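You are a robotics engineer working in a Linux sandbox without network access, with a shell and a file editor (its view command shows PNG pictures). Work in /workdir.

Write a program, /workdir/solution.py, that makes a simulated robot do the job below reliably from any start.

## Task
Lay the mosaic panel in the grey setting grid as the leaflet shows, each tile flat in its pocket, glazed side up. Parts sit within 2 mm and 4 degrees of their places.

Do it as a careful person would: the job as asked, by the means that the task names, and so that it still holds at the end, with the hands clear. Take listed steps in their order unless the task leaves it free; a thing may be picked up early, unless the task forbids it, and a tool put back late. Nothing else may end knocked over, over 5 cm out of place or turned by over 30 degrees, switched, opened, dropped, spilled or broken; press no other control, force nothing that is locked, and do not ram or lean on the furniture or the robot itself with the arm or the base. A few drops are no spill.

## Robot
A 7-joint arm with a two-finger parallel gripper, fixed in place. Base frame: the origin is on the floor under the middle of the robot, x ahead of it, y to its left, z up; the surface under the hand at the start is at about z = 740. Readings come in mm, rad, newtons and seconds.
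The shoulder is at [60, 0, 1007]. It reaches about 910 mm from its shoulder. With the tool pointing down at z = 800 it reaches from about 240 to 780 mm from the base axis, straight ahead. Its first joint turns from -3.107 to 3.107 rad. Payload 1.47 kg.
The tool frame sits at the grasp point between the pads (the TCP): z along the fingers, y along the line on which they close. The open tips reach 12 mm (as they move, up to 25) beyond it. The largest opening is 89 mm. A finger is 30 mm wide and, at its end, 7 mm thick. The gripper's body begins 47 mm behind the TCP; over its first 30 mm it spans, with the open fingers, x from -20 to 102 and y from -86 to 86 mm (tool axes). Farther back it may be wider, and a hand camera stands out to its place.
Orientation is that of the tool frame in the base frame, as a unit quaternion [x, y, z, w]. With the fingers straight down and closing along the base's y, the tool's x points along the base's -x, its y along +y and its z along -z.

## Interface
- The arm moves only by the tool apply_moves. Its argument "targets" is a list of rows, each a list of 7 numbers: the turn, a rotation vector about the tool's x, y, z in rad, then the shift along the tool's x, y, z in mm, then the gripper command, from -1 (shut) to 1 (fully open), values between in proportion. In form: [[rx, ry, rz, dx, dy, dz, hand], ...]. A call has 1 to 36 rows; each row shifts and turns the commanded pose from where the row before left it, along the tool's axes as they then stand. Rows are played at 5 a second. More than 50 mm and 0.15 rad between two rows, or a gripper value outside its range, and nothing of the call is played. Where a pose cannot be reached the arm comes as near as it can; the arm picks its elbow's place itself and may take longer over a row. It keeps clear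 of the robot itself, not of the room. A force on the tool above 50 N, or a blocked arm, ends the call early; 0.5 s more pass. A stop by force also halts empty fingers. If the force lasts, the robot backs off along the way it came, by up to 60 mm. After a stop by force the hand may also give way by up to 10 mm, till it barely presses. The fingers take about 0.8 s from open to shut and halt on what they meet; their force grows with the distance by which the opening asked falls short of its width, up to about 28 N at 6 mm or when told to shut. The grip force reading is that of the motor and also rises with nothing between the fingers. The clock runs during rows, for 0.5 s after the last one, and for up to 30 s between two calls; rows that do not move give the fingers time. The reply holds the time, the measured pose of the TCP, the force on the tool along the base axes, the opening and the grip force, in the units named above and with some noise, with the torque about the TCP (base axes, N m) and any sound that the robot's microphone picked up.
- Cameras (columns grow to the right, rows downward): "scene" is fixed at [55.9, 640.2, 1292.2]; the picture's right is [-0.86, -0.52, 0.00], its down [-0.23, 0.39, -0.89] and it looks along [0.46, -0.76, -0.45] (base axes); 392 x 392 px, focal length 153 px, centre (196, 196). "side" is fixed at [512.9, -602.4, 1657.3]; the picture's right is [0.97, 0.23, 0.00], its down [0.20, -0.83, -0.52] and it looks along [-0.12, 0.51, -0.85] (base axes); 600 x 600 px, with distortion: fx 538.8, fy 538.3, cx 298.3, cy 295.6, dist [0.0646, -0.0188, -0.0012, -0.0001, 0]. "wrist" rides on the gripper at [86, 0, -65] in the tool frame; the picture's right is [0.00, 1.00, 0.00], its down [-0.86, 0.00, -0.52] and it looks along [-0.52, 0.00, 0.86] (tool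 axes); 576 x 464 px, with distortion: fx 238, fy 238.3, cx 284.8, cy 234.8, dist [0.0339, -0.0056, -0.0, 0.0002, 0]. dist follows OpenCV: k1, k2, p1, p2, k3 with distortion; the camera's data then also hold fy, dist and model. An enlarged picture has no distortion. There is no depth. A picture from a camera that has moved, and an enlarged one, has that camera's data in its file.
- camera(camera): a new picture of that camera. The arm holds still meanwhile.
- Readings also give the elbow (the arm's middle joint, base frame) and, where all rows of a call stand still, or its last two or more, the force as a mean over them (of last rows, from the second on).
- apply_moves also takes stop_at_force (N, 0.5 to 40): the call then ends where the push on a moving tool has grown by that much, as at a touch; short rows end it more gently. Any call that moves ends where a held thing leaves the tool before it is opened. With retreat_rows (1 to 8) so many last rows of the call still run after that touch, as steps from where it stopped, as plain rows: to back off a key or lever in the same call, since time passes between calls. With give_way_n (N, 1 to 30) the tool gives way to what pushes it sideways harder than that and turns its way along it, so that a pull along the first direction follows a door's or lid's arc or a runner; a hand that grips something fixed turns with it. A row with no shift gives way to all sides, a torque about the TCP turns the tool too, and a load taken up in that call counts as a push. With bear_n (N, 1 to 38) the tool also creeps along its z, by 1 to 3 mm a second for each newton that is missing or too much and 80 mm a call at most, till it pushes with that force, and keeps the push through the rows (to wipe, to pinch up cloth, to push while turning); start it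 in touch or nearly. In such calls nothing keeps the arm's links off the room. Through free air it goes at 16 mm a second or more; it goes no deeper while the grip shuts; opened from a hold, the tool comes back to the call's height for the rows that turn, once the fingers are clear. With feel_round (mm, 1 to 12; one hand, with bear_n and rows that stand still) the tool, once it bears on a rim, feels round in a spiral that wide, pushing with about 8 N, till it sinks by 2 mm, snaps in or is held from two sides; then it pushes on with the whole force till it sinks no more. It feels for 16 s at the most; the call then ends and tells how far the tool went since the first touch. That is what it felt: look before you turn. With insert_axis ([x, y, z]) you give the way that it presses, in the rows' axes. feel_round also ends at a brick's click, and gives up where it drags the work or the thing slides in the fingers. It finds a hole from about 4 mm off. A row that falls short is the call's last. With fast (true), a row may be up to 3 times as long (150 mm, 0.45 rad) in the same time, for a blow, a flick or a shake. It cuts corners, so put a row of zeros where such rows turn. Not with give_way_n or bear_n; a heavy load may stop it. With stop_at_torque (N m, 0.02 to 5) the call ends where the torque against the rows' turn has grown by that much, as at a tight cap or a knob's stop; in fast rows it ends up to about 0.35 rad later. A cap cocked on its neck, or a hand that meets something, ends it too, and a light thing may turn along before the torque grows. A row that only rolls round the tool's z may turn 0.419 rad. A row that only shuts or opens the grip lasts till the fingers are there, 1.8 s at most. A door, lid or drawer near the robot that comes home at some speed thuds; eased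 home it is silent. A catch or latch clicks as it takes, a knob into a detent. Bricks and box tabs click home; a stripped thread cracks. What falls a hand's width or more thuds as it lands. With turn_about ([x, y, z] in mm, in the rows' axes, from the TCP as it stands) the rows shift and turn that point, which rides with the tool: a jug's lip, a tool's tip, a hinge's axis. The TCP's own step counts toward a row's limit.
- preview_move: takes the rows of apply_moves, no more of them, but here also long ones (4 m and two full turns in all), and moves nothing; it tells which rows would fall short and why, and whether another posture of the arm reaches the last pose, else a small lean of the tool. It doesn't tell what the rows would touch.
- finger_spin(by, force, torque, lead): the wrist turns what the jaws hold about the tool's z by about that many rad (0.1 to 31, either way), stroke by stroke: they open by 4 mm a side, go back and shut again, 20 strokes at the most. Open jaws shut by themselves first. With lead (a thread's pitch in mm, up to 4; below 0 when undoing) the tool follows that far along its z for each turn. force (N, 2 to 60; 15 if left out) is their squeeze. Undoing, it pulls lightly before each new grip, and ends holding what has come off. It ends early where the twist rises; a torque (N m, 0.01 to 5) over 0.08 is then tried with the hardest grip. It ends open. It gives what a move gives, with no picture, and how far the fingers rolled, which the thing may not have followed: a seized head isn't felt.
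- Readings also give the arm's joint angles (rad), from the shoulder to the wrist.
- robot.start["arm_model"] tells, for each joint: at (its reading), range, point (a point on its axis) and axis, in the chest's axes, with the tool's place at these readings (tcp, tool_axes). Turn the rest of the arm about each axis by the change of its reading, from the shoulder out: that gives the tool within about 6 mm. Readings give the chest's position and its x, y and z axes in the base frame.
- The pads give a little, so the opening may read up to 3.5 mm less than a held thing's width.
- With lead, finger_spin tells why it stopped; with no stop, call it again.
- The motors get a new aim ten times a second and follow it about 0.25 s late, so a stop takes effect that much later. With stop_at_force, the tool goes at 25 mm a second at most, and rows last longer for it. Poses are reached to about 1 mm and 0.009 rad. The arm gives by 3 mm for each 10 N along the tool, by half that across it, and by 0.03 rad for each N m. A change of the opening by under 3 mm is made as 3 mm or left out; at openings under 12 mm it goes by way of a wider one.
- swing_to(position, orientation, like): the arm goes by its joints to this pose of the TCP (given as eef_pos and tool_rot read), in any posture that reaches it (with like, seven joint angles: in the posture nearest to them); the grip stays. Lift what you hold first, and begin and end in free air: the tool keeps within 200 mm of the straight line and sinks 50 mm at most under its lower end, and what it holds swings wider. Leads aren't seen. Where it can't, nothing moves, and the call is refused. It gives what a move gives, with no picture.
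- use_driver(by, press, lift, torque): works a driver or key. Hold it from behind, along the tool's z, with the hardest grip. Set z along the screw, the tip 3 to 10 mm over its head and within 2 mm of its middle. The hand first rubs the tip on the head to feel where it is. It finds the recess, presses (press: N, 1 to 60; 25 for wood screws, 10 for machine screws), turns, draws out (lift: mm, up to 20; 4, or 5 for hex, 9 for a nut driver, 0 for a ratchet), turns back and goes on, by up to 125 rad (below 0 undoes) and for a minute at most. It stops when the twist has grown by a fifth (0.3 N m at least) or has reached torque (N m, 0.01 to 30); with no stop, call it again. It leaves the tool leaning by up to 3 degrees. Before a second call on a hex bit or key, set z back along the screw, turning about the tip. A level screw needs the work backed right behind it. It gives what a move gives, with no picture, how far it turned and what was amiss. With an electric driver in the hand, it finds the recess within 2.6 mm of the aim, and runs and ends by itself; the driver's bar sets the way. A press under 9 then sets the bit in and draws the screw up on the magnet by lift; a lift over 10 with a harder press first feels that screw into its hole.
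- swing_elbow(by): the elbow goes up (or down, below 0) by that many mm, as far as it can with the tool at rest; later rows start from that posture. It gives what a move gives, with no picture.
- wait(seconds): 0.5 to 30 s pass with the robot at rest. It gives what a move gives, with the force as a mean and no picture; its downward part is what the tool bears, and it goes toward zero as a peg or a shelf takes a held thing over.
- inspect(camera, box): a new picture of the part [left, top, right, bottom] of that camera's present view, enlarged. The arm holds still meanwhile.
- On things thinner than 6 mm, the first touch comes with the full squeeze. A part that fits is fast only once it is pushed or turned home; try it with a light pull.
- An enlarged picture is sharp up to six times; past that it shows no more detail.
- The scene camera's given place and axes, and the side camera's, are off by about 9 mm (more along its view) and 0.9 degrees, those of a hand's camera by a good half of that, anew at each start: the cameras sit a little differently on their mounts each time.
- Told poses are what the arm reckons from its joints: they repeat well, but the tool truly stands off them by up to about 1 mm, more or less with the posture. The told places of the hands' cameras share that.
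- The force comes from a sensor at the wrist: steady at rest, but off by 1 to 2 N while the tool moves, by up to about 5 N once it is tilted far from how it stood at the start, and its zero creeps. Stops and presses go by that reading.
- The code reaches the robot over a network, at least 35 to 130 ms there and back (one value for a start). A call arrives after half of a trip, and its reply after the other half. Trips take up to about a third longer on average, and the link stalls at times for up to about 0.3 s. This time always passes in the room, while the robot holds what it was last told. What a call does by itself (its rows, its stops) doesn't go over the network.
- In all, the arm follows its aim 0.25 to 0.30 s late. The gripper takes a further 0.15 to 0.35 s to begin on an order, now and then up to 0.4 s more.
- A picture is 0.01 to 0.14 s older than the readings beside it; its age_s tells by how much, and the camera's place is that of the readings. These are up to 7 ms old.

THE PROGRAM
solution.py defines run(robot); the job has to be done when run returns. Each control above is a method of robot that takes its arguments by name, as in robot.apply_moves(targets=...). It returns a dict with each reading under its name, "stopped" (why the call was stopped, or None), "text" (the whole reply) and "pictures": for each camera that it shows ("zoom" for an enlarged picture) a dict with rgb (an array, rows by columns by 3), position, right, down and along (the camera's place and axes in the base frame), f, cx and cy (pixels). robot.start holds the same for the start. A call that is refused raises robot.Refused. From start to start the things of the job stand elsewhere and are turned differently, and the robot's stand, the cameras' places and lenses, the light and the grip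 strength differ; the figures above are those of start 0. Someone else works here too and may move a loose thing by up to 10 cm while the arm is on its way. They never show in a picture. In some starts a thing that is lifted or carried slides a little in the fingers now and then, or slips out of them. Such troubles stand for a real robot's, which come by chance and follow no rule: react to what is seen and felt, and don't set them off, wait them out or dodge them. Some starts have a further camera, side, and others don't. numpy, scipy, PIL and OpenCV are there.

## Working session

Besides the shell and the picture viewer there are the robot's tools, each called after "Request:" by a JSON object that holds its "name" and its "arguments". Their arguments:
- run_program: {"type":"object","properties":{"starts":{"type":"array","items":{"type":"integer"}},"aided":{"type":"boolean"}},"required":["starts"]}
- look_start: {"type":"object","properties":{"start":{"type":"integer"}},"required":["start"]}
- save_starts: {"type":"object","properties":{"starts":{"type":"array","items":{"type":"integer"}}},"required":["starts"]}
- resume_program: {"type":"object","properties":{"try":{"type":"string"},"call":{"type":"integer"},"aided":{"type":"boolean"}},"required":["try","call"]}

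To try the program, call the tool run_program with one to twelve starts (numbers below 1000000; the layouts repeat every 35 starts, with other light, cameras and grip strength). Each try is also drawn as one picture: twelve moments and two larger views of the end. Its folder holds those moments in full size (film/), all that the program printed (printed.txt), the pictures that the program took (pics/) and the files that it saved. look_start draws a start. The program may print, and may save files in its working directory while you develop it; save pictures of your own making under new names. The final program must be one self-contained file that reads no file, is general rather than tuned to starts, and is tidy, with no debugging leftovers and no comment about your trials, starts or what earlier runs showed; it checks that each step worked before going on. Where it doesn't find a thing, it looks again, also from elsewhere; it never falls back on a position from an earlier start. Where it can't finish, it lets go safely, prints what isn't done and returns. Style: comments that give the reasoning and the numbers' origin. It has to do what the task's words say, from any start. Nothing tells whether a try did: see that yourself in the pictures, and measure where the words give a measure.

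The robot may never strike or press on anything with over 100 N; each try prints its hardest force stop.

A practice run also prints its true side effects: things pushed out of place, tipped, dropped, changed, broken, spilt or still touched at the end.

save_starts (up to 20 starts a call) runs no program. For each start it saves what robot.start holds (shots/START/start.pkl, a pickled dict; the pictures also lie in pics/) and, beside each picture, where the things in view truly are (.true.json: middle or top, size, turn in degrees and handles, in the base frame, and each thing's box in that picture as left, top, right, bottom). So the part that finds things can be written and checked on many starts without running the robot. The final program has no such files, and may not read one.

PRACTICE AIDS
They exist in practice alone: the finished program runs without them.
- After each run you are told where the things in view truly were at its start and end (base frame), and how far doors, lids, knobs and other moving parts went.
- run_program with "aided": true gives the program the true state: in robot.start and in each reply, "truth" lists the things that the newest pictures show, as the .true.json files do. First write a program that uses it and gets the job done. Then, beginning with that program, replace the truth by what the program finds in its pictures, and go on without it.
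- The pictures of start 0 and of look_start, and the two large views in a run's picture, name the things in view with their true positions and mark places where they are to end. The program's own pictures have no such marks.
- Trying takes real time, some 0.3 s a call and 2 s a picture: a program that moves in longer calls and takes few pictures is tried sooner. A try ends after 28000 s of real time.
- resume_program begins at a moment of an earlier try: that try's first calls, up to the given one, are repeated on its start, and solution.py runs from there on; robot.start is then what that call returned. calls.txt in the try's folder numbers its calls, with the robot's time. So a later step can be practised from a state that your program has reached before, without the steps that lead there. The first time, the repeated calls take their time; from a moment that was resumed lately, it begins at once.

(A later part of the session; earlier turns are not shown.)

```bash
cd /workdir; cat dev/p2_see.py
```

```text
# ------------------------------------------------------------------ pictures

class View:
    """A wrist picture, its camera corrected by the mount's error (shift, turn)."""

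    def __init__(self, picture, mount, fingers=()):
        # Logarithms make shading additive: red/green, blue/green and brightness.
        log = np.log(np.asarray(picture["rgb"], np.float32) + 8)
        self.colour = np.stack([log[..., 0] - log[..., 1], log[..., 2] - log[..., 1], log[..., 1]], -1)
        self.K = np.array([[picture["f"], 0, picture["cx"]],
                           [0, picture.get("fy", picture["f"]), picture["cy"]], [0, 0, 1.0]])
        self.dist = np.array(picture.get("dist", np.zeros(5)), float)
        axes = np.array([picture["right"], picture["down"], picture["along"]], float).T
        self.told = np.array(picture["position"], float), Rotation.from_matrix(axes).as_matrix()
        self.fingers = list(fingers)
        self.set_mount(mount)

    def set_mount(self, mount):
        p, R = self.told
        self.p, self.R = p + R @ mount[:3], R @ rot(mount[3:])

    def project(self, points):
        q = (points - self.p) @ self.R
        x, y = (q[..., i] / np.maximum(q[..., 2], 1e-3) for i in (0, 1))
        r2 = np.minimum(x * x + y * y, 4.0)     # the lens model folds back far outside the picture
        k1, k2, p1, p2, k3 = self.dist
        gain = 1 + r2 * (k1 + r2 * (k2 + r2 * k3))
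        u = x * gain + 2 * p1 * x * y + p2 * (r2 + 2 * x * x)
        v = y * gain + p1 * (r2 + 2 * y * y) + 2 * p2 * x * y
        return np.stack([self.K[0, 0] * u + self.K[0, 2], self.K[1, 1] * v + self.K[1, 2]], -1)

    def on_plane(self, pixels, z):
        flat = cv2.undistortPoints(np.array(pixels, float).reshape(-1, 1, 2), self.K, self.dist)
        rays = np.c_[flat.reshape(-1, 2), np.ones(len(flat))] @ self.R.T
        return self.p + rays * ((z - self.p[2]) / np.minimum(rays[:, 2], -1e-3))[:, None]

    def sees(self, points, blocks=()):
        uv = self.project(points)
        height, width = self.colour.shape[:2]
        seen = (uv > 2).all(-1) & (uv[..., 0] < width - 3) & (uv[..., 1] < height - 3)
        for block in (*self.fingers, *blocks):
            seen &= ~block.hides(self.p, points)
        return seen

    def sample(self, pixels, image=None):
        image = self.colour if image is None else image
        # remap wants a picture-shaped list, each side under 32768.
        flat = np.clip(pixels, -1e4, 1e4).reshape(-1, 2)
        padded = np.zeros((-(-len(flat) // 512) * 512, 2), np.float32)
        padded[:len(flat)] = flat
        out = cv2.remap(image, padded.reshape(-1, 512, 2), None, cv2.INTER_LINEAR,
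                        borderMode=cv2.BORDER_REPLICATE)
        return out.reshape(len(padded), -1)[:len(flat)].reshape(*pixels.shape[:-1], *image.shape[2:])

    def cover(self, mask, corners):
        """Clears the outline of a convex body from a mask."""
        between = np.linspace(0, 1, 5)[:, None, None, None]     # the lens bends straight edges
        points = (corners[:, None] * between + corners[None] * (1 - between)).reshape(-1, 3)
        points = points[(points - self.p) @ self.R[:, 2] > 10]
        if len(points) > 2:
            cv2.fillConvexPoly(mask, cv2.convexHull(self.project(points).round().astype(np.int32)), 0)


def plan_points(middle, yaw, xs, ys):
    x, y = np.meshgrid(xs, ys)
    return np.stack([x, y, np.zeros_like(x)], -1) @ rot_z(yaw).T + middle


def peak(values, i):
    """Where between samples the top at index i lies, by a parabola."""
    bend = values[i - 1] - 2 * values[i] + values[i + 1]
    return i + (0.5 * (values[i - 1] - values[i + 1]) / bend if bend < 0 else 0.0)


# ------------------------------------------------------------------ finding the grid

def find_plate(view):
    """The plate to within some mm, and its colour, which serves as the neutral grey."""
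    step = 2.5
    axis = np.arange(-700, 700, step)
    points = plan_points(at_height(view.p, TOP_Z), 0.0, axis, axis)
    seen = view.sees(points)
    colour = cv2.GaussianBlur(view.sample(view.project(points)), (0, 0), 1.0)
    red, blue, light = np.moveaxis(colour, -1, 0)
    wood = seen & (red > 0.08) & (red < 0.36) & (blue > -0.62) & (blue < -0.2) & (light > 4.3)
    if wood.sum() < 1000:
        return None
    # Against the wood the plate is 0.19 less red, 0.33 bluer and about as bright.
    off = np.abs(colour - np.median(colour[wood], 0) - (-0.19, 0.35, 0.05))
    for brightness_range in (0.25, 0.4):
        mask = (seen & (off < (0.12, 0.14, brightness_range)).all(-1)).astype(np.uint8)
        mask = cv2.morphologyEx(mask, cv2.MORPH_CLOSE, np.ones((3, 3), np.uint8))
        # Opening by 55 mm takes off tiles that touch it.
        mask = cv2.morphologyEx(mask, cv2.MORPH_OPEN, cv2.getStructuringElement(cv2.MORPH_ELLIPSE, (23, 23)))
        for contour in cv2.findContours(mask, cv2.RETR_EXTERNAL, cv2.CHAIN_APPROX_SIMPLE)[0]:
            (x, y), (long, short), degrees = cv2.minAreaRect(contour)
            if long < short:
                long, short, degrees = short, long, degrees + 90
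            misfit = np.abs(np.array([long, short]) * step - 2 * np.array(PLATE_HALF[:2])).max()
            if misfit < 25 and cv2.contourArea(contour) > 0.85 * long * short:
                middle = points[0, 0] + (x * step, y * step, 0)
                right = azimuth(middle) - math.pi / 2
                grid = grid_at(*middle, right + wrap(math.radians(degrees) - right, math.pi))
                return grid, np.median(colour[seen & (grid.distance(points) < -15)], 0)
    return None


def locate_ribs(view, grid):
    """The grid shifted to where its whole pattern fits the view: a single rib looks like the next."""
    reach, pitch = 30, int(PITCH)       # cameras and plate are out by up to 20 together
    pattern = np.zeros((ROWS * pitch + 1, COLUMNS * pitch + 1), np.float32)
    for column, row, columns, rows in (pocket.cells for pocket in POCKETS):
        cv2.rectangle(pattern, (column * pitch, row * pitch), ((column + columns) * pitch, (row + rows) * pitch), 1)
    ys, xs = (np.arange(size + 2 * reach) - size // 2 - reach for size in pattern.shape)
    light, scale = view.colour[..., 2], view.K[0, 0] / (view.p[2] - grid.p[2])
    ridge = np.clip(cv2.GaussianBlur(light, (0, 0), 0.3 * scale) - cv2.GaussianBlur(light, (0, 0), scale), 0, 0.08)
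    ridge = cv2.GaussianBlur(ridge, (0, 0), 0.7 * scale)
    fits = []
    for lift in range(-reach, reach + 1, 2):
        points = plan_points(grid.p + UP * (RIB_HEIGHT + lift), grid.yaw, xs * 1.0, -ys)
        plan = (view.sample(view.project(points), ridge) - 2 * ridge.mean()) * view.sees(points)
        _, score, _, (x, y) = cv2.minMaxLoc(cv2.matchTemplate(plan, pattern, cv2.TM_CCORR))
        fits.append((score, (x - reach, reach - y, lift)))
    return grid_at(*grid.world(max(fits)[1]), grid.yaw)


def rib_marks(view, grid, span, blocks=()):
    """Rows (piece, u, v, weight): the bright line along each rib's top, sought within span."""
    step, pad = 0.1, 30
    offsets = np.arange(-span - pad * step, span + (pad + 0.5) * step, step)
    middles, normals = grid.world(RIB_MIDDLES), RIB_NORMALS @ grid.R.T
    lines = middles[:, None] + np.cross(normals, UP)[:, None] * np.linspace(-9, 9, 13)[:, None]
    seen = view.sees(lines + 0.8 * normals[:, None], blocks) & view.sees(lines - 0.8 * normals[:, None], blocks)
    marks = []
    for i in np.flatnonzero(seen.sum(1) >= 6):
        points = lines[i, seen[i]][:, None] + offsets[:, None] * normals[i]
        profile = np.median(view.sample(view.project(points))[..., 2], 0)
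        scale = np.linalg.norm(view.project(middles[i] + normals[i]) - view.project(middles[i]))
        blur = max(0.6 / scale, 0.12) / step
        fine = gaussian_filter1d(profile, blur)
        ridge = fine - gaussian_filter1d(profile, 3 * blur) + 0.3 * (fine - np.median(profile))
        k = pad + int(np.argmax(ridge[pad:-pad]))
        if ridge[k] > 0.04 and pad < k < len(offsets) - pad - 1:
            pixel = view.project(middles[i] + normals[i] * (offsets[0] + peak(ridge, k) * step))
            marks.append((i, *pixel, 1 / math.hypot(0.08, 0.35 / scale)))   # 0.08 mm and 0.35 px
    return np.array(marks).reshape(-1, 4)


def rib_errors(view, marks, grid):
    """How far each mark lies off its rib, in units of its expected error."""
    if not len(marks):
        return np.zeros(0)
    i = marks[:, 0].astype(int)
    found = grid.local(view.on_plane(marks[:, 1:3], grid.p[2] + RIB_HEIGHT))
    return ((found - RIB_MIDDLES[i]) * RIB_NORMALS[i]).sum(1) * marks[:, 3]


def soften(errors):
    """Errors whose squares add up to Cauchy's loss, so that stray marks count for little."""
    return np.sign(errors) * np.sqrt(np.log1p(errors ** 2))


def calibrate(views, grid):
    """The camera's mount error and the grid's place that together explain all the views.

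    The grid's height stays as given.  Each view may shift by itself as well, since
    the told poses are off by up to 1 mm, differently in each posture.
    """
    def unpack(x):
        for view, shift in zip(views, x[9:].reshape(-1, 3)):
            view.set_mount(x[:6])
            view.p = view.p + shift
        return grid_at(x[6], x[7], grid.p[2], x[8])

    def residuals(x, marks, slack):
        found = unpack(x)
        errors = np.concatenate([rib_errors(v, m, found) for v, m in zip(views, marks)])
        return np.r_[soften(errors / slack), x[:3] / 8, x[3:6] / 0.015, x[9:] / 0.15]

    x = np.r_[np.zeros(6), grid.p[:2], grid.yaw, np.zeros(3 * len(views))]
    scale = np.r_[1, 1, 1, 0.005, 0.005, 0.005, 1, 1, 0.005, np.ones(3 * len(views))]
    marks = [rib_marks(view, locate_ribs(view, grid), 4) for view in views]
    for slack, span in ((50, 4), (4, 2.5), (2, 1.5), (1, 1.5)):
        x = least_squares(residuals, x, x_scale=scale, args=(marks, slack), max_nfev=40).x
        found = unpack(x)
        marks = [rib_marks(view, found, span) for view in views]
    errors = [np.abs(rib_errors(v, m, found)) for v, m in zip(views, marks)]
    if min(len(e) for e in errors) < 8 or max(np.median(e) for e in errors) > 1.5:
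        return None
    return x[:6], found


def refit_grid(view, grid, blocks):
    """The grid as this very view has it, which takes out the posture's error."""
    marks = rib_marks(view, grid, 1.6, blocks)

    def moved(x):
        # Turned about the camera's foot, so that the prior on the shift holds where we look.
        pivot = at_height(view.p, grid.p[2])
        return grid_at(*(pivot + rot_z(x[3]) @ (grid.p - pivot) + x[:3]), grid.yaw + x[3])

    spread = np.array([0.5, 0.5, 0.3, 0.002])
    x = np.zeros(4)
    for slack in (4, 1.5):
        x = least_squares(lambda x: np.r_[soften(rib_errors(view, marks, moved(x)) / slack), x / spread],
                          x, x_scale=spread).x
    return moved(x)


def find_board(views, grid, neutral):
    """The leaflet, by the white margin along its lower edge beyond the grid."""
    step = 3.0
    xs, ys = np.arange(-520, 520, step), np.arange(90, 480, step)
    across, band, cap = int(BOARD_WIDTH / step), 4, 8
    best = (0.5, None)
    for turn in np.radians(np.arange(-30, 30.1, 1.5)):
        points = plan_points(at_height(grid.p, TABLE_Z + 3), grid.yaw + turn, xs, ys)
        votes, count = 0.0, 1e-3
        for view in views:
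            red, blue, light = np.moveaxis(view.sample(view.project(points)) - neutral, -1, 0)
            seen = view.sees(points)
            votes = votes + (seen & (red < 0.11) & (blue > -0.17) & (light > -0.15))
            count = count + seen
        paper = (votes / count).astype(np.float32)
        edge, ends = cv2.blur(paper, (across, band)), cv2.blur(paper, (cap, band))
        reach = (across + cap) // 2
        score = edge - np.roll(edge, band, 0) - 0.2 * (np.roll(ends, reach, 1) + np.roll(ends, -reach, 1))
        row, column = np.unravel_index(np.argmax(score[band:-band]), score[band:-band].shape)
        if score[row + band, column] > best[0]:
            best = (score[row + band, column], Board(points[row + band // 2, column], grid.yaw + turn))
    return best[1]


# ------------------------------------------------------------------ finding tiles

Edges = namedtuple("Edges", "offsets strength worth jacobian scale weight blur line")


def edge_pieces(view, tile, sunk):
    """The tile's edges as the view shows them, in 10 mm pieces of 5 points in the tile's frame.

    Each comes with its outward direction, its weight, its blur and the plain width
    behind it (both in pixels), and the number of its line.  A sunk tile stands
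    in a pocket, whose ribs hide its lower edges.
    """
    eye, unit = tile.local(view.p), np.eye(3)
    pixels_per_mm = view.K[0, 0] / np.linalg.norm(eye)
    for number, (axis, sign) in enumerate(itertools.product((0, 1), (-1, 1))):
        along, side = unit[1 - axis], sign * unit[axis]
        upper, lower = ((side + face) * (tile.half - EDGE_RADIUS) for face in (UP, -UP))
        ray = (eye - upper) * (1 - along)
        ray /= np.linalg.norm(ray)
        outward = np.cross(along, ray) * np.sign(np.cross(along, UP) @ side)
        crease = upper + (side + UP) * EDGE_RADIUS / math.sqrt(2)
        flank = (ray @ side) * THICK * pixels_per_mm        # width of the side face
        top = 9 * pixels_per_mm * ray[2]
        # The gleam on a crease wanders by 0.7 mm with the light, and a side face
        # under 4 pixels wide shows as a single edge somewhere within it.
        if flank <= 0:
            lines = [(upper + outward * EDGE_RADIUS, 1.0, 0.0, top)]
        elif sunk:
            lines = [(crease, 1.0, 0.7 * pixels_per_mm, top)]
        elif flank < 4:
            lines = [((upper + lower) / 2 + outward * EDGE_RADIUS, 1.0, flank / 2, top)]
        else:
            lines = [(crease, 0.6, 0.7 * pixels_per_mm, top),
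                     (lower + outward * EDGE_RADIUS, 1.0, 0.0, 0.6 * flank)]
        length = tile.half[1 - axis] - 2.5
        count = max(2, round(length / 5))
        for (n, (point, *rest)), k in itertools.product(enumerate(lines), range(count)):
            stations = ((k + np.linspace(0.1, 0.9, 5)) / count * 2 - 1) * length
            yield point + stations[:, None] * along, outward, *rest, 2 * number + n


def tile_edges(view, tile, span, blocks, sunk):
    """What the picture holds across each visible piece of the tile's edges, within span (mm)."""
    pieces = [np.array(column) for column in zip(*edge_pieces(view, tile, sunk))]
    keep = view.sees(tile.world(pieces[0]), blocks).all(1)
    if not keep.any():
        return None
    local, outward, weight, blur, plain, line = (column[keep] for column in pieces)
    pixels, middle, unit = view.project(tile.world(local)), local[:, 2], np.eye(3)
    tangent = pixels[:, -1] - pixels[:, 0]
    normal = tangent[:, ::-1] * (1, -1) / np.linalg.norm(tangent, axis=1)[:, None]

    def drift(motion):
        return ((view.project(tile.world(middle + 1e-3 * motion)) - pixels[:, 2]) * normal).sum(1) / 1e-3

    normal *= np.sign(drift(outward))[:, None]
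    jacobian = np.stack([drift(e) for e in unit] + [drift(np.cross(e, middle)) for e in unit], -1)
    scale = np.linalg.norm(jacobian[:, :3], axis=1)
    steps = int(2 * (span * scale.max() + 6))
    offsets = np.arange(-steps - int(2 * plain.max()), steps + 1) * 0.5
    profile = view.sample(pixels[:, :, None] + offsets[:, None] * normal[:, None, None]).mean(1)
    # Hue counts for more than brightness, which shadows and ribs change too.  Taking off
    # the coarse slope leaves sharp steps only, not shadows and glare; the factor gives their height.
    fine, coarse = (np.linalg.norm(gaussian_filter1d(profile * (1.5, 1.5, 1.0), sigma, axis=1, order=1), axis=-1)
                    for sigma in (2.0, 8.0))
    strength = 6.7 * np.maximum(fine - coarse, 0)
    # A tile's faces are plain, so its edge is the first one from within: an edge with another
    # behind it (past the 1.3 mm of the gleaming bevel) is a rib's or a neighbour's.
    worth = strength / (strength + 0.2)
    for row, near, far in zip(worth, (2 * (1.3 * scale + 2 + blur)).astype(int), (2 * plain).astype(int)):
        if far > near:
            behind = maximum_filter1d(row, far - near, origin=(far - near - 1) // 2)
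            row[near:] -= 0.8 * np.maximum(behind[:-near] - 0.15, 0)
    return Edges(offsets, strength, worth, jacobian, scale, weight, blur, line)


def fit_tile(views, guess, search, spread, blocks=(), sunk=False):
    """Fits the tile's edges to the pictures; gives the tile and the share of its outline found.

    The six freedoms are shifts along and turns about the tile's own axes.  Those
    in search ({freedom: (range, step)}) are first tried all through; spread holds the
    standard deviation to be expected of each.
    """
    spread = np.array(spread, float)

    def shifted(x):
        return guess.placed(guess.world(x[:3]), guess.R @ rot(x[3:]))

    def edges(x, span):
        found = (tile_edges(view, shifted(x), span, blocks, sunk) for view in views)
        return [e for e in found if e is not None]

    ranges = [search.get(k, (0, 1)) for k in range(6)]
    tries = np.array(list(itertools.product(*(np.arange(-r, r + s / 2, s) for r, s in ranges))))
    score = -0.01 * ((tries / spread) ** 2).sum(1)
    coarse = edges(np.zeros(6), sum(r * (1 if k < 3 else guess.half.max()) for k, (r, _) in enumerate(ranges)))
    for e in coarse:
        # Every line counts alike, or a strip's long sides would outvote its ends.
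        weight = e.weight / np.bincount(e.line)[e.line]
        worth = maximum_filter1d(e.worth, 3, axis=1)
        index = np.clip(np.rint((tries @ e.jacobian.T - e.offsets[0]) * 2), 0, len(e.offsets) - 1).astype(int)
        score += worth[np.arange(len(worth)), index] @ weight / weight.sum() / len(coarse)
    x = tries[np.argmax(score)]

    share = 0.0
    for window in (1.2, 0.9, 0.7):
        rows = []
        for e in edges(x, window):
            for strength, worth, jacobian, scale, weight, blur, line in zip(*e[1:]):
                reach = max(window * scale, 1.6) + blur
                tops = np.flatnonzero((strength[1:-1] > strength[:-2]) & (strength[1:-1] >= strength[2:])) + 1
                tops = tops[(np.abs(e.offsets[tops]) <= reach) & (worth[tops] > 0.15)]
                offset, trust = 0.0, 0.0
                if len(tops):
                    k = tops[np.argmax(worth[tops] * np.exp(-0.5 * (e.offsets[tops] / reach) ** 2))]
                    offset, trust = e.offsets[0] + 0.5 * peak(strength, k), min(1.0, worth[k] / 0.4)
                sigma = math.hypot(0.3 * scale, 0.35, blur)     # 0.3 mm of rounded edge, 0.35 px
                rows.append((*(jacobian / sigma), offset / sigma, trust, weight, line))
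        if len(rows) < 4:
            return shifted(x), 0.0
        rows = np.array(rows)
        A, b, trust, weight, line = rows[:, :6], *rows[:, 6:].T
        change = np.zeros(6)
        for _ in range(6):
            w = trust * weight ** 2 / (1 + ((b - A @ change) / 1.5) ** 2)
            change = np.linalg.solve(A.T @ (A * w[:, None]) + np.diag(spread ** -2),
                                     A.T @ (w * b) - x / spread ** 2)
        x = x + change
        # A side counts by the better of its two lines: shadow may swallow the other.
        good = trust * (np.abs(b - A @ change) < 2.5)
        share = float(np.mean([max(good[line == n].mean() for n in set(line) if n // 2 == side)
                               for side in set(line // 2)]))
    return shifted(x), share


def colour_masks(colour):
    """Which colours (counted from the plate's grey) could be each glaze.

    The limits lie between the wood (0.18, -0.32, 0) and the glazes: white (0.04, -0.05, 0.37),
    grey (0.03, 0, -0.48), green (-0.39, -0.24, -0.05), blue (-0.33, 0.32, -0.36), yellow
    (0.28, -0.92, 0.06).
    """
    red, blue, light = np.moveaxis(colour, -1, 0)
    plain = (np.abs(red) < 0.13) & (blue > -0.19) & (blue < 0.12)
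    return {"yellow": (blue < -0.55) & (red > 0.05),
            "green": (red < -0.13) & (blue < -0.03),
            "blue": (red < -0.1) & (blue > 0.11),
            "white": plain & (light > 0.12),
            "grey": plain & (light < -0.2) & (light > -1.1)}


def is_wood(colour):
    red, blue, light = np.moveaxis(colour, -1, 0)
    return (red > 0.08) & (blue > -0.5) & (blue < -0.19) & (light < 0.35)


def colours_at(view, points, neutral):
    return view.sample(view.project(points))[view.sees(points)] - neutral


def top_spots(tile):
    """45 points spread over the tile's top."""
    xs, ys = np.linspace(-1, 1, 9) * (tile.half[0] - 4), np.linspace(-1, 1, 5) * (tile.half[1] - 4)
    return tile.world(plan_points(UP * THICK / 2, 0.0, xs, ys).reshape(-1, 3))


def read_glaze(view, tile, neutral):
    """The name and brightness of the top's colour where it glares least."""
    colours = colours_at(view, top_spots(tile), neutral)
    if len(colours) < 15:
        return None, math.inf
    colour = np.median(colours[np.argsort(colours[:, 2])[:len(colours) // 2]], 0)
    # Shadow that darkens the wood around darkens the tile too, and would turn white to grey.
    around = colours_at(view, Box(at_height(tile.p, TABLE_Z), tile.R, tile.half + 18).outline(), neutral)
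    if is_wood(around).sum() > 12:
        colour[2] -= min(np.median(around[is_wood(around), 2]), 0.0)
    names = [name for name, fits in colour_masks(colour).items() if fits and tile.size in SIZES[name]]
    return (names[0], float(colour[2])) if names else (None, math.inf)


def looks_bare(view, tile, neutral):
    """Whether the view shows the table's wood where the tile was."""
    colours = colours_at(view, top_spots(tile), neutral)
    return len(colours) > 30 and is_wood(colours).mean() > 0.7


def blob_tiles(view, mask):
    """The tiles that each patch of a mask could be."""
    mask = cv2.morphologyEx(mask.astype(np.uint8), cv2.MORPH_OPEN, np.ones((4, 4), np.uint8))
    for contour in cv2.findContours(mask, cv2.RETR_EXTERNAL, cv2.CHAIN_APPROX_NONE)[0]:
        outline = view.on_plane(contour, TOP_Z)[:, :2].astype(np.float32)
        middle, (long, short), degrees = cv2.minAreaRect(outline)
        if long < short:
            long, short, degrees = short, long, degrees + 90
        # A side face adds up to 12 to a patch, so 23 and 49 wide may both fit.
        for size in sorted({pocket.size for pocket in POCKETS}):
            if (-14 < long - size[0] < 24 and -9 < short - size[1] < 22
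                    and cv2.contourArea(outline) > 0.55 * long * short):
                yield Tile(None, size, at_height(middle, TABLE_Z + THICK / 2), rot_z(math.radians(degrees)))


def find_tiles(view, grid, board, neutral, known):
    """The tiles lying flat on the table, sought at patches of colour and where they are known."""
    colour = cv2.GaussianBlur(view.colour, (0, 0), 0.8) - neutral
    table = (colour[..., 2] > -1.1).astype(np.uint8)
    view.cover(table, Box(grid.p - UP * THICK / 2, grid.R, grid.half + (1, 1, 0)).corners())
    view.cover(table, Box(grid.p + UP * THICK / 2, grid.R, grid.half - (13, 13, 0)).corners())
    view.cover(table, board.corners())
    # A glaring tile has no one colour, but still isn't wood.
    not_wood = (colour[..., 0] < 0.08) | (colour[..., 1] < -0.5) | (colour[..., 2] > 0.35)
    guesses = [tile.placed(at_height(tile.p, TABLE_Z + THICK / 2), rot_z(tile.yaw)) for tile in known]
    for mask in (*colour_masks(colour).values(), not_wood):
        guesses += blob_tiles(view, mask & (table > 0))
    # Beyond 56 degrees from straight down a top is too foreshortened to trust.
    fits = [fit_tile([view], guess, {0: (8, 1), 1: (8, 1), 5: (0.21, 0.03)}, (6, 6, 0.3, 0.002, 0.002, 0.15))
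            for guess in guesses
            if gap(guess.p, view.p) < 1.5 * (view.p[2] - TOP_Z) and view.sees(guess.p)]
    # Larger tiles go first, as glare can make part of one look like a smaller one.
    found = []
    for tile, share in sorted(fits, key=lambda fit: -fit[1] * sum(fit[0].size)):
        if (share > 0.82 and view.sees(tile.outline() + UP * THICK / 2).mean() > 0.85
                and all(tile.clearance(other) > -4 for other in (grid, *found))):
            tile.colour, tile.shade = read_glaze(view, tile, neutral)
            found.append(tile)
    return found


def find_stray(views, kind, place, known, board, neutral):
    """A tile of this kind lying anyhow within 130 mm of a place, and none of the known ones."""
    colour, size = kind
    step, axis, spots = 1.5, np.arange(-130, 130, 1.5), []
    for view in views[:1]:
        # Its glaze counts for it, unless a known thing explains that; anything else counts against.
        glaze = colour_masks(cv2.GaussianBlur(view.colour, (0, 0), 0.8) - neutral)[colour]
        unexplained = np.ones(glaze.shape, np.uint8)
        view.cover(unexplained, board.corners())
        for tile in known:
            if tile.colour == colour:
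                view.cover(unexplained, Box(tile.p, tile.R, tile.half + 1).corners())
        evidence = np.where(glaze, unexplained, -0.5).astype(np.float32)
        for yaw in np.arange(0, math.pi, math.pi / 36):
            points = plan_points(at_height(place, TOP_Z + RIB_HEIGHT + THICK), yaw, axis, axis)
            plan = view.sample(view.project(points), evidence) * view.sees(points)
            score = cv2.blur(plan, (int(size[0] / step), int(size[1] / step)), borderType=cv2.BORDER_CONSTANT)
            tops = (score == maximum_filter(score, 15)) & (score > 0.2)
            spots += [(value, Tile(colour, size, point - UP * THICK / 2, rot_z(yaw)))
                      for value, point in zip(score[tops], points[tops])]
    # Shadows pass for grey, but have no sharp outline.
    tried, best = [], (0.0, None)
    for value, guess in sorted(spots, key=lambda spot: -spot[0]):
        if len(tried) < 8 and all(gap(guess.p, other.p) > 10 for other in tried):
            tried.append(guess)
            tile, share = fit_tile(views, guess, {0: (6, 1), 1: (6, 1), 2: (12, 2), 5: (0.12, 0.03)},
                                   (4, 4, 6, 0.15, 0.15, 0.1))
            if share > 0.55 and value + share > best[0]:
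                best = (value + share, tile)
    return best[1]
```

```bash
cd /workdir; cat dev/p3_arm.py; cat dev/p9_dev.py; cat dev/x_drop.py dev/x_veer.py
```

```text
# ------------------------------------------------------------------ moving the arm

def plan_error(points, wanted):
    return float(np.linalg.norm((points - wanted)[:, :2], axis=1).max())


class Arm:
    """Moves the tool through poses and keeps the newest readings."""

    def __init__(self, robot):
        self.robot, self.mount = robot, np.zeros(6)
        self.height_error = 0.0         # by which the told height is too great
        self.note(robot.start)
        self.opening = self.width       # as last asked for

    def note(self, reply, goal=None):
        self.p = np.array(reply["eef_pos"], float) - self.height_error * UP
        self.R = Rotation.from_quat(reply["tool_rot"]).as_matrix()
        self.pose = Pose.of(self.p, self.R)
        self.elbow, self.force = np.array(reply["elbow"], float), np.linalg.norm(reply["ft_force"])
        self.width, self.stopped = reply["width"], reply.get("stopped")
        self.arrived = goal is not None and not self.stopped and np.linalg.norm(self.p - goal.p) < 4
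        # Rows count from the commanded pose, round which the true one scatters by about
        # 0.6 mm: trusting a reading by half follows drift without chasing the scatter.
        self.aim = self.p, self.R
        if self.arrived:
            turn = Rotation.from_matrix(self.R @ goal.axes.T).as_rotvec()
            self.aim = goal.p + (self.p - goal.p) / 2, rot(turn / 2) @ goal.axes

    def grip(self):
        return float(np.clip(2 * self.opening / FULL_OPENING - 1, -1, 1))

    def rows(self, poses):
        p, R = self.aim
        rows = []
        for pose in poses:
            turn = Rotation.from_matrix(R.T @ pose.axes).as_rotvec()
            rows.append([*map(float, turn), *map(float, R.T @ (pose.p - p)), self.grip()])
            p, R = pose.p, pose.axes
        return rows

    def go(self, *way, stride=40.0, **options):
        """Straight lines through the poses; tells whether the last was reached."""
        poses = Pose.of(*self.aim).through(way, stride)
        for first in range(0, len(poses), 36):
            part = poses[first:first + 36]
            self.note(self.robot.apply_moves(targets=self.rows(part), **options), part[-1])
            if not self.arrived:
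                break
        return self.arrived

    def can_go(self, *way):
        poses = Pose.of(*self.aim).through(way, 40.0)
        poses = poses[::-math.ceil(len(poses) / 36)][::-1]      # a preview takes longer rows
        return not self.robot.preview_move(targets=self.rows(poses)).get("would fall short")

    def raise_elbow(self):
        """Undoes the elbow's sideways drift, which would use up the last joint's range."""
        wrist = self.p - WRIST_BACK * self.R[:, 2]
        if abs((self.elbow - SHOULDER) @ heading(azimuth(wrist) + math.pi / 2)) > 70:
            try:
                self.note(self.robot.swing_elbow(by=300), Pose.of(*self.aim))
            except self.robot.Refused:
                pass

    def swing(self, pose):
        """By the joints, into the elbow-up posture that has the last joint mid-range."""
        try:
            reply = self.robot.swing_to(
                position=[float(v) for v in pose.p],
                orientation=[float(v) for v in Rotation.from_matrix(pose.axes).as_quat()],
                like=[azimuth(pose.p), -0.2, 0.0, 1.7, 0.0, 1.3, -pose.roll])
        except self.robot.Refused:
            return False
        self.note(reply, pose)
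        return self.arrived

    def settle(self, pose, points):
        """Lands on a pose again and again, till these points of the tool are within 0.5 mm.

        The motors ignore corrections under a millimetre, so each landing starts with a hop.
        """
        for attempt in range(8):
            if not self.arrived or self.force > BUMP_FORCE:
                break
            error = plan_error(points @ self.R.T + self.p, points @ pose.axes.T + pose.p)
            if max(error, 0.7 * abs(self.p[2] - pose.p[2])) < 0.5 + 0.06 * attempt:
                return True
            hop = pose.at(pose.p[2] + 3)
            self.go(hop, hop, pose)
        return False

    def open_to(self, opening):
        self.opening = opening
        self.note(self.robot.apply_moves(targets=[[0.0] * 6 + [self.grip()]]), Pose.of(*self.aim))

    def touch(self, pose):
        """Lowers the shut fingers onto a top expected at a pose; gives how much higher it is, or None."""
        self.opening = 0.0
        z = pose.p[2]
        if self.go(pose.at(z + THICK + 3), stride=10.0):
            self.go(pose.at(z - 7), stride=1.2, stop_at_force=TOUCH_FORCE)     # 6 mm/s: a light touch
            if self.stopped:
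                return self.p[2] - z
        return None

    def drag(self, pose):
        """After a touch, draws the fingers to a pose, bearing down with 5 N."""
        here, down = Pose.of(*self.aim), [float(v) for v in self.R.T @ -UP]
        # Rows that stand still let the push build up, or the pads would slide over the tile.
        self.go(here, here, here, pose.at(here.p[2]), stride=6.0, bear_n=5, insert_axis=down)

    def fingers(self):
        """The fingers as blocks that thicken toward the hand, for what they hide in a picture."""
        tip, inner = tip_length(self.width), self.width / 2
        return [Box(self.p + self.R @ (0, side * (inner + thick / 2 + 0.3), tip - start - length / 2), self.R,
                    (FINGER_HALF_WIDTH + 1, thick / 2, length / 2 + 0.5))
                for side in (-1, 1) for start, length, thick in ((0, 13, 9), (13, 35, 18), (48, 40, 40))]

    def look(self, box=None):
        """A wrist picture, or an enlarged part of one."""
        if box is None:
            picture = self.robot.camera(camera="wrist")["pictures"]["wrist"]
        else:
            picture = self.robot.inspect(camera="wrist", box=list(box))["pictures"]["zoom"]
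        return View(picture, self.mount, self.fingers())


# ================= development logging (not part of the final program)
import time as _time
_log = open("log.txt", "w")
_state = {"pic": 0, "t": 0.0, "n": 0}
def _f(x):
    if isinstance(x, Pose): return "P(%.1f %.1f %.1f y%.3f l%.3f)" % (*x.p, x.yaw, x.lean)
    if isinstance(x, Tile): return "T(%s %.0fx%.0f %.1f %.1f %.1f y%.3f t%.3f)" % (x.colour, *x.size, *x.p, x.yaw, x.tilt)
    if isinstance(x, Box): return "B(%.2f %.2f %.2f y%.4f)" % (*x.p, x.yaw)
    if isinstance(x, Grasp): return "G(%s %.0f/%.0f open %.0f)" % (_f(x.pose), x.along, x.across, x.opening)
    if isinstance(x, Board): return "Board(%.0f %.0f y%.3f)" % (*x.foot[:2], math.atan2(x.R[1, 0], x.R[0, 0]))
    if isinstance(x, View): return "V%d" % x.number
    if isinstance(x, np.ndarray): return "[" + " ".join("%.2f" % v for v in x.ravel()[:9]) + "]"
    if isinstance(x, (list, tuple)): return "(" + ", ".join(_f(v) for v in x) + ")"
    if isinstance(x, float): return "%.2f" % x
    return str(x)
_depth = [0]
def log(*a):
    _log.write("%6.1f #%d " % (_state["t"], _state["n"]) + " " * _depth[0] + " ".join(_f(x) for x in a) + "\n"); _log.flush()
def _trace(cls, name, before=True):
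    f = getattr(cls, name)
    def g(self, *a, **k):
        if before: log(">", name, *a)
        _depth[0] += 1
        try: r = f(self, *a, **k)
        finally: _depth[0] -= 1
        log("<", name, *(() if before else a), "=", r); return r
    setattr(cls, name, g)
for _n in ("lay", "pick", "place", "slide", "survey", "drag_toward", "nudge", "recover", "check_panel", "seat", "put_aside", "turn_over"):
    if hasattr(Job, _n): _trace(Job, _n)
for _n in ("plan_slide", "shows_laid"):
    if hasattr(Job, _n): _trace(Job, _n, False)
_trace(Arm, "touch", False)
_note = Arm.note
def _note2(self, reply, goal=None):
    _note(self, reply, goal); _state["t"] = reply["t"]
    log(". at", self.pose, "err", (self.p - goal.p) if goal else "", "w", self.width, "F", np.array(reply["ft_force"]), "elb %.0f" % reply["elbow"][2],
        "q7 %.2f" % reply["joint angles"][6], "" if self.arrived else "NOT-ARRIVED", "STOP " + str(self.stopped) if self.stopped else "")
Arm.note = _note2
_travel = Job.travel
def _travel2(self, goal, *a, **k):
    r = _travel(self, goal, *a, **k)
    if not r: log("TRAVEL-FAILED", goal)
    return r
Job.travel = _travel2
_can = Arm.can_go
def _can2(self, *way):
    r = _can(self, *way)
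    if not r: log("CANNOT", way)
    return r
Arm.can_go = _can2
_vi = View.__init__
def _vi2(self, picture, *a):
    _vi(self, picture, *a); _state["pic"] += 1; self.number = _state["pic"]; self.rgb = np.asarray(picture["rgb"]); log("picture", self)
View.__init__ = _vi2
def _draw(im, v, t, col=(255, 0, 0), edges=((1, 3), (3, 7), (7, 5), (5, 1))):
    c = np.clip(v.project(t.corners()), -3000, 3000)
    for i, j in edges: cv2.line(im, tuple((c[i] * 16).astype(int)), tuple((c[j] * 16).astype(int)), col, 1, cv2.LINE_AA, 4)
def _save(v, im, tag):
    cv2.putText(im, "V%d %s" % (v.number, tag), (4, 16), 0, 0.5, (255, 0, 255), 1)
    cv2.imwrite("ov_%03d_%s.jpg" % (v.number, tag), im[:, :, ::-1])
_inside = [False]
_ft = find_tiles
def find_tiles(view, *a):
    _inside[0] = True; r = _ft(view, *a); _inside[0] = False
    im = view.rgb.copy()
    for t in r:
        _draw(im, view, t); cv2.putText(im, str(t.colour)[:5], tuple(view.project(t.p).astype(int)), 0, 0.4, (255, 0, 255))
    _save(view, im, "find"); log("tiles", view, len(r), [t for t in r if gap(t.p, view.p) < 130]); return r
_fit = fit_tile
def fit_tile(views, guess, *a, **k):
    t, share = _fit(views, guess, *a, **k)
    if not _inside[0]:
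        log("fit", views, t, "share", share, "d", guess.local(t.p), "r", Rotation.from_matrix(guess.R.T @ t.R).as_rotvec() * 100)
        for v in views:
            im = getattr(v, "im", v.rgb.copy()); v.im = im; _draw(im, v, t); _save(v, im, "fit")
    return t, share
_fs = find_stray
def find_stray(views, *a):
    _inside[0] = True; r = _fs(views, *a); _inside[0] = False; log("STRAY", views, r)
    for view in views:
        im = view.rgb.copy()
        if r: _draw(im, view, r)
        _save(view, im, "stray")
    return r
_rg = refit_grid
def refit_grid(view, grid, blocks):
    g = _rg(view, grid, blocks); here = at_height(view.p, grid.p[2])
    log("refit", len(rib_marks(view, grid, 1.6, blocks)), g.world(grid.local(here)) - here, "yaw %.1f" % (1e3 * (g.yaw - grid.yaw))); return g
_cal = calibrate
def calibrate(views, grid):
    r = _cal(views, grid); log("calibrate", r and (r[0] * [1, 1, 1, 1e3, 1e3, 1e3], r[1])); return r
_fb = find_board
def find_board(*a):
    r = _fb(*a); log("board", r); return r
_sv = Job.survey
def _sv2(self, *a, **k):
    _sv(self, *a, **k); log("SURVEYED", len(self.loose), "lacking", dict(self.lacking()), self.loose)
Job.survey = _sv2
class _Counting:
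    def __init__(self, robot): self._r = robot
    def __getattr__(self, name):
        f = getattr(self._r, name)
        if name in ("start", "Refused"): return f
        def g(**k):
            _state["n"] += 1
            if _state["t"] > 2500: raise Trouble("dev time limit")
            return f(**k)
        return g
_run = run
def run(robot):
    t0 = _time.time(); _run(_Counting(robot)); log("END real %.0f s" % (_time.time() - t0))

_pl3 = Job.place
def _pl4(self, pocket, held):
    if random.random() < DROP:
        arm = self.arm
        pose = self.release_pose(held, pocket.tile(self.grid)).at(CARRY_Z)
        poses = Pose.of(*arm.aim).through([pose], 30.0)
        if len(poses) < 36 and self.room(poses, 60) > 10 and arm.can_go(pose):
            k = max(0, len(poses) - 1 - int(abs(random.gauss(0, 5))))
            rows = arm.rows(poses[:k + 3])
            for r in rows[k:]: r[6] = 2 * (held.size[1] + 6) / FULL_OPENING - 1
            log("DROP", k, len(poses))
            arm.note(arm.robot.apply_moves(targets=rows))
            arm.go(arm.pose.at(CARRY_Z + 15)); arm.open_to(0.0)
            return False
    return _pl3(self, pocket, held)
Job.place = _pl4
DROP = 0.15

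import random
_veer = {}
_rp = Job.release_pose
def _rp2(self, held, target):
    pose = _rp(self, held, target)
    d = _veer.get("d")
    if d is None: return pose
    return Pose(pose.p + self.grid.R @ (d[0], d[1], 0), pose.yaw + d[2])
Job.release_pose = _rp2
_pl = Job.place
def _pl2(self, pocket, held):
    _veer["d"] = None
    if random.random() < 0.4:
        a = random.uniform(-2.0, 0.5); r = random.uniform(1.8, 4.0)
        _veer["d"] = (r * math.cos(a), r * math.sin(a), random.uniform(-1, 1) * 1.5 / (pocket.size[0] / 2))
        log("VEER", np.array(_veer["d"]))
    return _pl(self, pocket, held)
Job.place = _pl2
```

```bash
cd /workdir; sed -n 1,300p dev/p4_job.py
```

```text
# ------------------------------------------------------------------ the job

# A way to take a tile: the pose, the tile's extent along the tool's x and between
# the fingers, and how far these stand open beforehand.
Grasp = namedtuple("Grasp", "pose along across opening")

# Parts of the wrist picture that hold the ribs in view, a held tile, and the whole panel.
RIB_BOX, HELD_BOX, PANEL_BOX = (170, 90, 400, 275), (130, 135, 440, 395), (130, 10, 440, 330)

HIGH_Z = 1060.0     # the whole hand passes over the leaflet's top at 1008
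# Where the table is surveyed from, as (right, ahead of the grid, turn, lean).  The first
# three look away from the robot, where the glaze glares least; the rest see past the
# leaflet's ends and from other sides.
LOOKOUTS = ((-260, -110, 0.0, 0.7), (0, -60, 0.0, 0.55), (260, -110, 0.0, 0.7),
            (380, 90, 0.0, 0.6), (330, -60, -1.4, 0.4), (0, -60, -1.4, 0.4),
            (0, -60, 1.4, 0.4), (-330, -60, 1.4, 0.4), (-380, 90, 0.0, 0.6))


class Job:
    def __init__(self, robot):
        self.arm = Arm(robot)
        self.grid = self.board = self.neutral = None
        self.loose = []         # tiles on the table
        self.laid = {}          # pocket: the tile seated in it
        self.table = []         # points known to lie on the table
        self.missed = Counter()     # kinds of tile that a whole survey didn't turn up

    # -------------------------------------------------------------- getting about

    def room(self, poses, opening):
        """The hand's least distance from the leaflet, or -1 where the arm is too short."""
        if not all(pose.within_arm_length() for pose in poses):
            return -1.0
        if self.board is None:
            return math.inf
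        return min(self.board.hand_clearance(pose, opening) for pose in poses)

    def travel(self, goal, opening=None, stride=40.0):
        """Through free air to a pose, if need be by way of the space in front of the leaflet."""
        self.arm.raise_elbow()
        arm, start = self.arm, self.arm.pose
        opening = arm.opening if opening is None else opening
        if opening < arm.opening and self.room([goal], arm.opening) < 20:
            arm.open_to(opening)
        ways = [[goal]]
        if self.board is not None:
            leave, enter = self.board.in_front(start), self.board.in_front(goal)
            ways += [[leave, goal], [enter, goal], [leave, enter, goal],
                     [leave, leave.drawn_in(), enter.drawn_in(), enter, goal]]
        widest = max(opening, arm.opening)
        wanted = min(15.0, self.room([start, goal], widest) - 2)
        for way in ways:
            if self.room(start.through(way, 15.0), widest) >= max(wanted, 0) and arm.can_go(*way):
                arm.opening = opening
                return arm.go(*way, stride=stride)
        return False

    def approach(self, goal, opening):
        """Travels with an empty hand; where the arm's posture is in the way, again from a fresh one."""
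        if self.travel(goal, opening):
            return True
        # A swing may sink by 50 and stray by 200, so it is made well above the leaflet.
        here, there = (Pose(at_height(SHOULDER + 430 * heading(azimuth(pose.p)), HIGH_Z + 70), pose.yaw)
                       for pose in (self.arm.pose, goal))
        return self.travel(here) and self.arm.swing(there) and self.travel(goal, opening)

    def rise(self, z=LOOK_Z):
        return self.arm.go(self.arm.pose.at(max(z, self.arm.p[2])))

    def over_grid(self, right, ahead, z, turn=0.0, lean=0.0):
        """A pose above the grid; with no turn the camera is on the far side."""
        return Pose(at_height(self.grid.world((right, ahead, 0)), z), self.grid.yaw + math.pi / 2 + turn, lean)

    def look_down_on(self, point, turn):
        """Brings the camera 230 above a point, or as near as may be, with the fingers out of its way."""
        yaw = azimuth(point) + turn
        pose = Pose(at_height(point - 63 * heading(yaw), 900.0), yaw).drawn_in()
        if self.room([pose], FULL_OPENING) < 30:
            pose = self.board.in_front(pose)
        beyond = (point - pose.p) @ heading(yaw) - 63
        return self.travel(pose._replace(lean=min(0.3 + math.atan2(beyond, 230), 0.9)), FULL_OPENING)

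    # -------------------------------------------------------------- learning the table

    def find_grid(self):
        arm = self.arm
        self.rise(HIGH_Z + 70)
        # The work is somewhere ahead, and on the side where the hand starts.
        bearing = azimuth(arm.p) / 2
        for swing in (0.0, 0.5, -0.5, 1.0, -1.0, 1.6, -1.6):
            if arm.swing(Pose(at_height(SHOULDER + 480 * heading(bearing + swing), HIGH_Z + 70),
                              bearing + swing, 0.35)):
                found = find_plate(arm.look())
                if found:
                    self.grid, self.neutral = found
                    return
        raise Trouble("the setting grid wasn't found")

    def find_leaflet(self):
        views = []
        for right in (0, -200, 200):
            if self.travel(self.over_grid(right, 0, HIGH_Z, lean=0.4)):
                views.append(self.arm.look())
                self.board = find_board(views, self.grid, self.neutral)
                if self.board:
                    return views
        raise Trouble("the leaflet wasn't found, so the hand can't be kept clear of it")

    def calibrate_camera(self):
        """Turning the hand parts the mount's shift from the grid's place; height shows its tilt."""
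        for shift in (0, 26, -26):
            views = []
            for turn, height, ahead in ((0, 100, -20), (1.57, 100, -20), (1.57, 50, -40),
                                        (-1.57, 50, 30), (-1.57, 100, -20)):
                if self.travel(self.over_grid(shift, ahead, TOP_Z + height, turn), FULL_OPENING):
                    views.append(self.arm.look(RIB_BOX))
            found = calibrate(views, self.grid) if len(views) > 3 else None
            if found:
                self.arm.mount, self.grid = found
                return
        raise Trouble("the grid's ribs weren't made out")

    def calibrate_height(self):
        """Touches the floor of a square pocket: the told height may be over a millimetre out."""
        pocket = next(pocket for pocket in POCKETS if pocket.cells[2:] == (2, 2) and abs(pocket.middle[0]) < 30)
        pose = self.over_grid(*pocket.middle[:2], TOP_Z + tip_length(0.0))
        for attempt in range(3):
            error = self.arm.touch(pose) if self.travel(pose.at(LOOK_Z), 0.0) else None
            self.rise()
            if error is not None and abs(error) < 4:
                self.arm.height_error = error
                return
        raise Trouble("the pockets' floor wasn't felt where it should be")

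    def observe(self):
        """Takes a picture and brings the list of loose tiles up to date with it."""
        view = self.arm.look()
        for new in find_tiles(view, self.grid, self.board, self.neutral, self.loose):
            covered = [tile for tile in self.loose if tile.clearance(new) < -4]
            same = [tile for tile in covered if tile.size == new.size and gap(tile.p, new.p) < 12]
            if same:
                same[0].p, same[0].R = new.p, new.R
                if new.shade < same[0].shade:
                    same[0].colour, same[0].shade = new.colour, new.shade
                new = same[0]
            self.loose = [tile for tile in self.loose if tile not in covered] + [new]
            new.seen_in = view
            if new.colour:
                self.table += list(new.corners()[:, :2])
        self.loose = [tile for tile in self.loose
                      if tile.seen_in is view or not looks_bare(view, tile, self.neutral)]
        return view

    def confirm(self, tile, from_here=True):
        """Whether the tile is still there, seen from here or from higher up; forgets it if not."""
        if from_here and self.observe() is tile.seen_in:
            return True
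        for turn in (0.0, 1.0, -1.0):       # the glare differs from side to side
            if tile in self.loose and self.look_down_on(tile.p, turn) and self.observe() is tile.seen_in:
                return True
        self.loose = self.others(tile)
        return False

    def others(self, tile):
        return [other for other in self.loose if other is not tile]

    def lacking(self):
        """Kinds of tile of which fewer are known than there are pockets left for."""
        wanted = Counter(pocket.kind for pocket in POCKETS if pocket not in self.laid)
        return wanted - Counter(tile.kind for tile in self.loose)

    def survey(self, least=1):
        for number, (right, ahead, turn, lean) in enumerate(LOOKOUTS):
            if number >= least and not self.lacking():
                return
            if self.travel(self.over_grid(right, ahead, HIGH_Z, turn, lean), FULL_OPENING):
                self.observe()
        self.missed = self.lacking()

    def on_table(self, points):
        """The table is convex, so it holds all that lies between the things seen on it."""
        hull = cv2.convexHull(np.array(self.table, np.float32))
        return all(cv2.pointPolygonTest(hull, (float(p[0]), float(p[1])), True) > 3 for p in points)

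    # -------------------------------------------------------------- taking a tile

    def plan_grasp(self, tile, others, bite=GRIP_DEPTH, spare=0.0):
        """The best grasp whose tips get so far down the tile's sides, with so much room to spare."""
        near = [(box, box.top) for box in (*others, *self.laid.values()) if box.distance(tile.p) < 70]
        near.append((self.grid, TOP_Z + RIB_HEIGHT))
        options = []
        for quarter in range(4):
            along, across = tile.size[::-1] if quarter % 2 else tile.size
            yaw = tile.yaw + quarter * math.pi / 2
            # Off the middle, the pads must still span the tile's centre of weight.
            for shift, margin in itertools.product((0, 6, -6, 11, -11), (6.0, 4.0, 2.5)):
                pose = Pose(tile.p + shift * heading(yaw), yaw)
                if (across + 2 * margin < FULL_OPENING and abs(pose.roll) < MAX_ROLL
                        and NEAREST_REACH + 3 * spare < gap(pose.p, SHOULDER) < UPRIGHT_REACH - 3 * spare):
                    cost = 6 - margin + abs(shift) / 4 + abs(pose.roll) + 2 * (across > along)
                    options.append((cost, Grasp(pose, along, across, across + 2 * margin)))
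        for _, grasp in sorted(options, key=lambda option: option[0]):
            # What the fingers sweep, and 2 mm more for the errors of the picture and the arm.
            pose, sweep = grasp.pose, (grasp.opening - grasp.across) / 2 + FINGER_THICK
            aside = heading(pose.yaw + math.pi / 2)
            jaws = [Box(pose.p + side * aside * (grasp.across + sweep) / 2, rot_z(pose.yaw),
                        (FINGER_HALF_WIDTH, sweep / 2, 0)) for side in (-1, 1)]
            floor = max((top for box, top in near if min(jaw.clearance(box) for jaw in jaws) < 2 + spare),
                        default=TABLE_Z)
            lower_side = tile.top - abs(tile.R[:, 2] @ aside) * grasp.across / 2
            if lower_side - floor - 1 >= bite:
                pose = pose.at(max(tile.top - GRIP_DEPTH, floor + 1) + tip_length(grasp.across))
                if self.room([pose, pose.at(LOOK_Z)], grasp.opening) > 10 + 2 * spare:
                    return grasp._replace(pose=pose)
        return None

    def free_places(self, tile):
        """Places to which the tile can be slid in a straight line and then taken, the best first."""
        others, places = self.others(tile), []
        from_plate = min(3.0, self.grid.clearance(tile) - 0.5)
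        from_board = min(10.0, self.board.distance(tile.outline()).min() - 0.5)
        for bearing in np.arange(24) * math.pi / 12:
            cost = 0.0
            for distance in range(8, 320, 8):
                moved = tile.placed(tile.p + distance * heading(bearing))
                if (self.grid.clearance(moved) < from_plate or not self.on_table([moved.p])
                        or self.board.distance(moved.outline()).min() < from_board):
                    break
                # Other tiles would only be pushed along, but might jam against the plate.
                cost += 8 + 100 * sum(other.clearance(moved) < 2 for other in others if gap(other.p, moved.p) < 110)
                if self.plan_grasp(moved, others, spare=tile.spare + 5):
                    places.append((cost, moved.p))
                    break
        return [place for _, place in sorted(places, key=lambda entry: entry[0])]

    def plan_slide(self, tile):
        """First and last pose of the shut fingers that slide the tile to where it can be taken."""
        # Leaning gains reach, and even 0.25 lifts all but one edge of the fingers over the ribs.
        # Leaning from the side and pressing off the middle keep the hand from the leaflet's ends.
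        starts = []
        offsets = [{0, half - 11, 11 - half} if half > 20 else {0} for half in tile.half[:2]]
        for x, y, lean, roll in itertools.product(*offsets, (-0.25, 0.25, 0.45, 0.65, 0.85), np.arange(-1.4, 1.5, 0.2)):
            start = Pose.touching(tile.world((x, y, THICK / 2)), azimuth(tile.p) + roll, lean)
            room = self.room([start, start.at(LOOK_Z)], 0.0)
            if room > 5:
                starts.append((max(30 - room, 0) + 5 * abs(lean - 0.25) + 2 * abs(roll) + math.hypot(x, y) / 5,
                               min(room, 20) - 3, start))
        starts.sort(key=lambda entry: entry[0])
        for place, (_, room, start) in itertools.product(self.free_places(tile), starts[:60]):
            end = start._replace(p=start.p + place - tile.p)
            way = start.through([start, end, end.at(LOOK_Z)], 20.0)
            wrists = [pose.p - WRIST_BACK * pose.axes[:, 2] for pose in (start, end)]
            if min(gap(wrist, SHOULDER) for wrist in wrists) > NEAREST_REACH and self.room(way, 0.0) > room:
                return start, end
        return None

    def slide(self, tile):
        """Slides a tile clear: the rubber pads drag on it harder than the table does."""
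        arm = self.arm
        plan = self.plan_slide(tile) if self.confirm(tile, from_here=False) else None
        if plan is None or not self.approach(plan[0].at(LOOK_Z), 0.0):
            return False
        start, end = plan
        touched = arm.touch(start) is not None
        if touched:
            arm.drag(end)
            tile.p = tile.p + at_height(arm.p - start.p, 0)
        self.rise()
        return touched

    def holds(self, width):
        return width - 3.5 < self.arm.width < width + 1.5       # the pads give by up to 3.5

    def grip(self, grasp, height):
        """From above a grasp: down, shut and up to this height; gives the pose it shut in, or None."""
        arm = self.arm
        arm.opening = grasp.opening
        if arm.go(grasp.pose.at(grasp.pose.p[2] + GRIP_DEPTH + 10), stride=15.0):
            arm.go(grasp.pose, stride=5.0, stop_at_force=BUMP_FORCE)
        # Stopped a little short, the tips stand on whatever is beside the tile.
        if np.linalg.norm(arm.p - grasp.pose.p) < 4:
            arm.open_to(0.0)
            shut_in = arm.pose
            if self.holds(grasp.across) and arm.go(shut_in.at(height), stride=15.0) and self.holds(grasp.across):
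                return shut_in
            arm.open_to(grasp.opening)
        self.rise()
        return None

    def pick(self, tile, grasp):
        """Looks at the tile from close by and lifts it; gives it as held, in the tool's frame."""
        arm = self.arm
        if not (self.approach(grasp.pose.at(LOOK_Z), grasp.opening) and self.confirm(tile)):
            return None
        grasp = self.plan_grasp(tile, self.others(tile), spare=tile.spare)
        if grasp is None:
            return None
        if gap(grasp.pose.p, arm.p) > 15 or abs(wrap(grasp.pose.yaw - arm.pose.yaw)) > 0.3:
```

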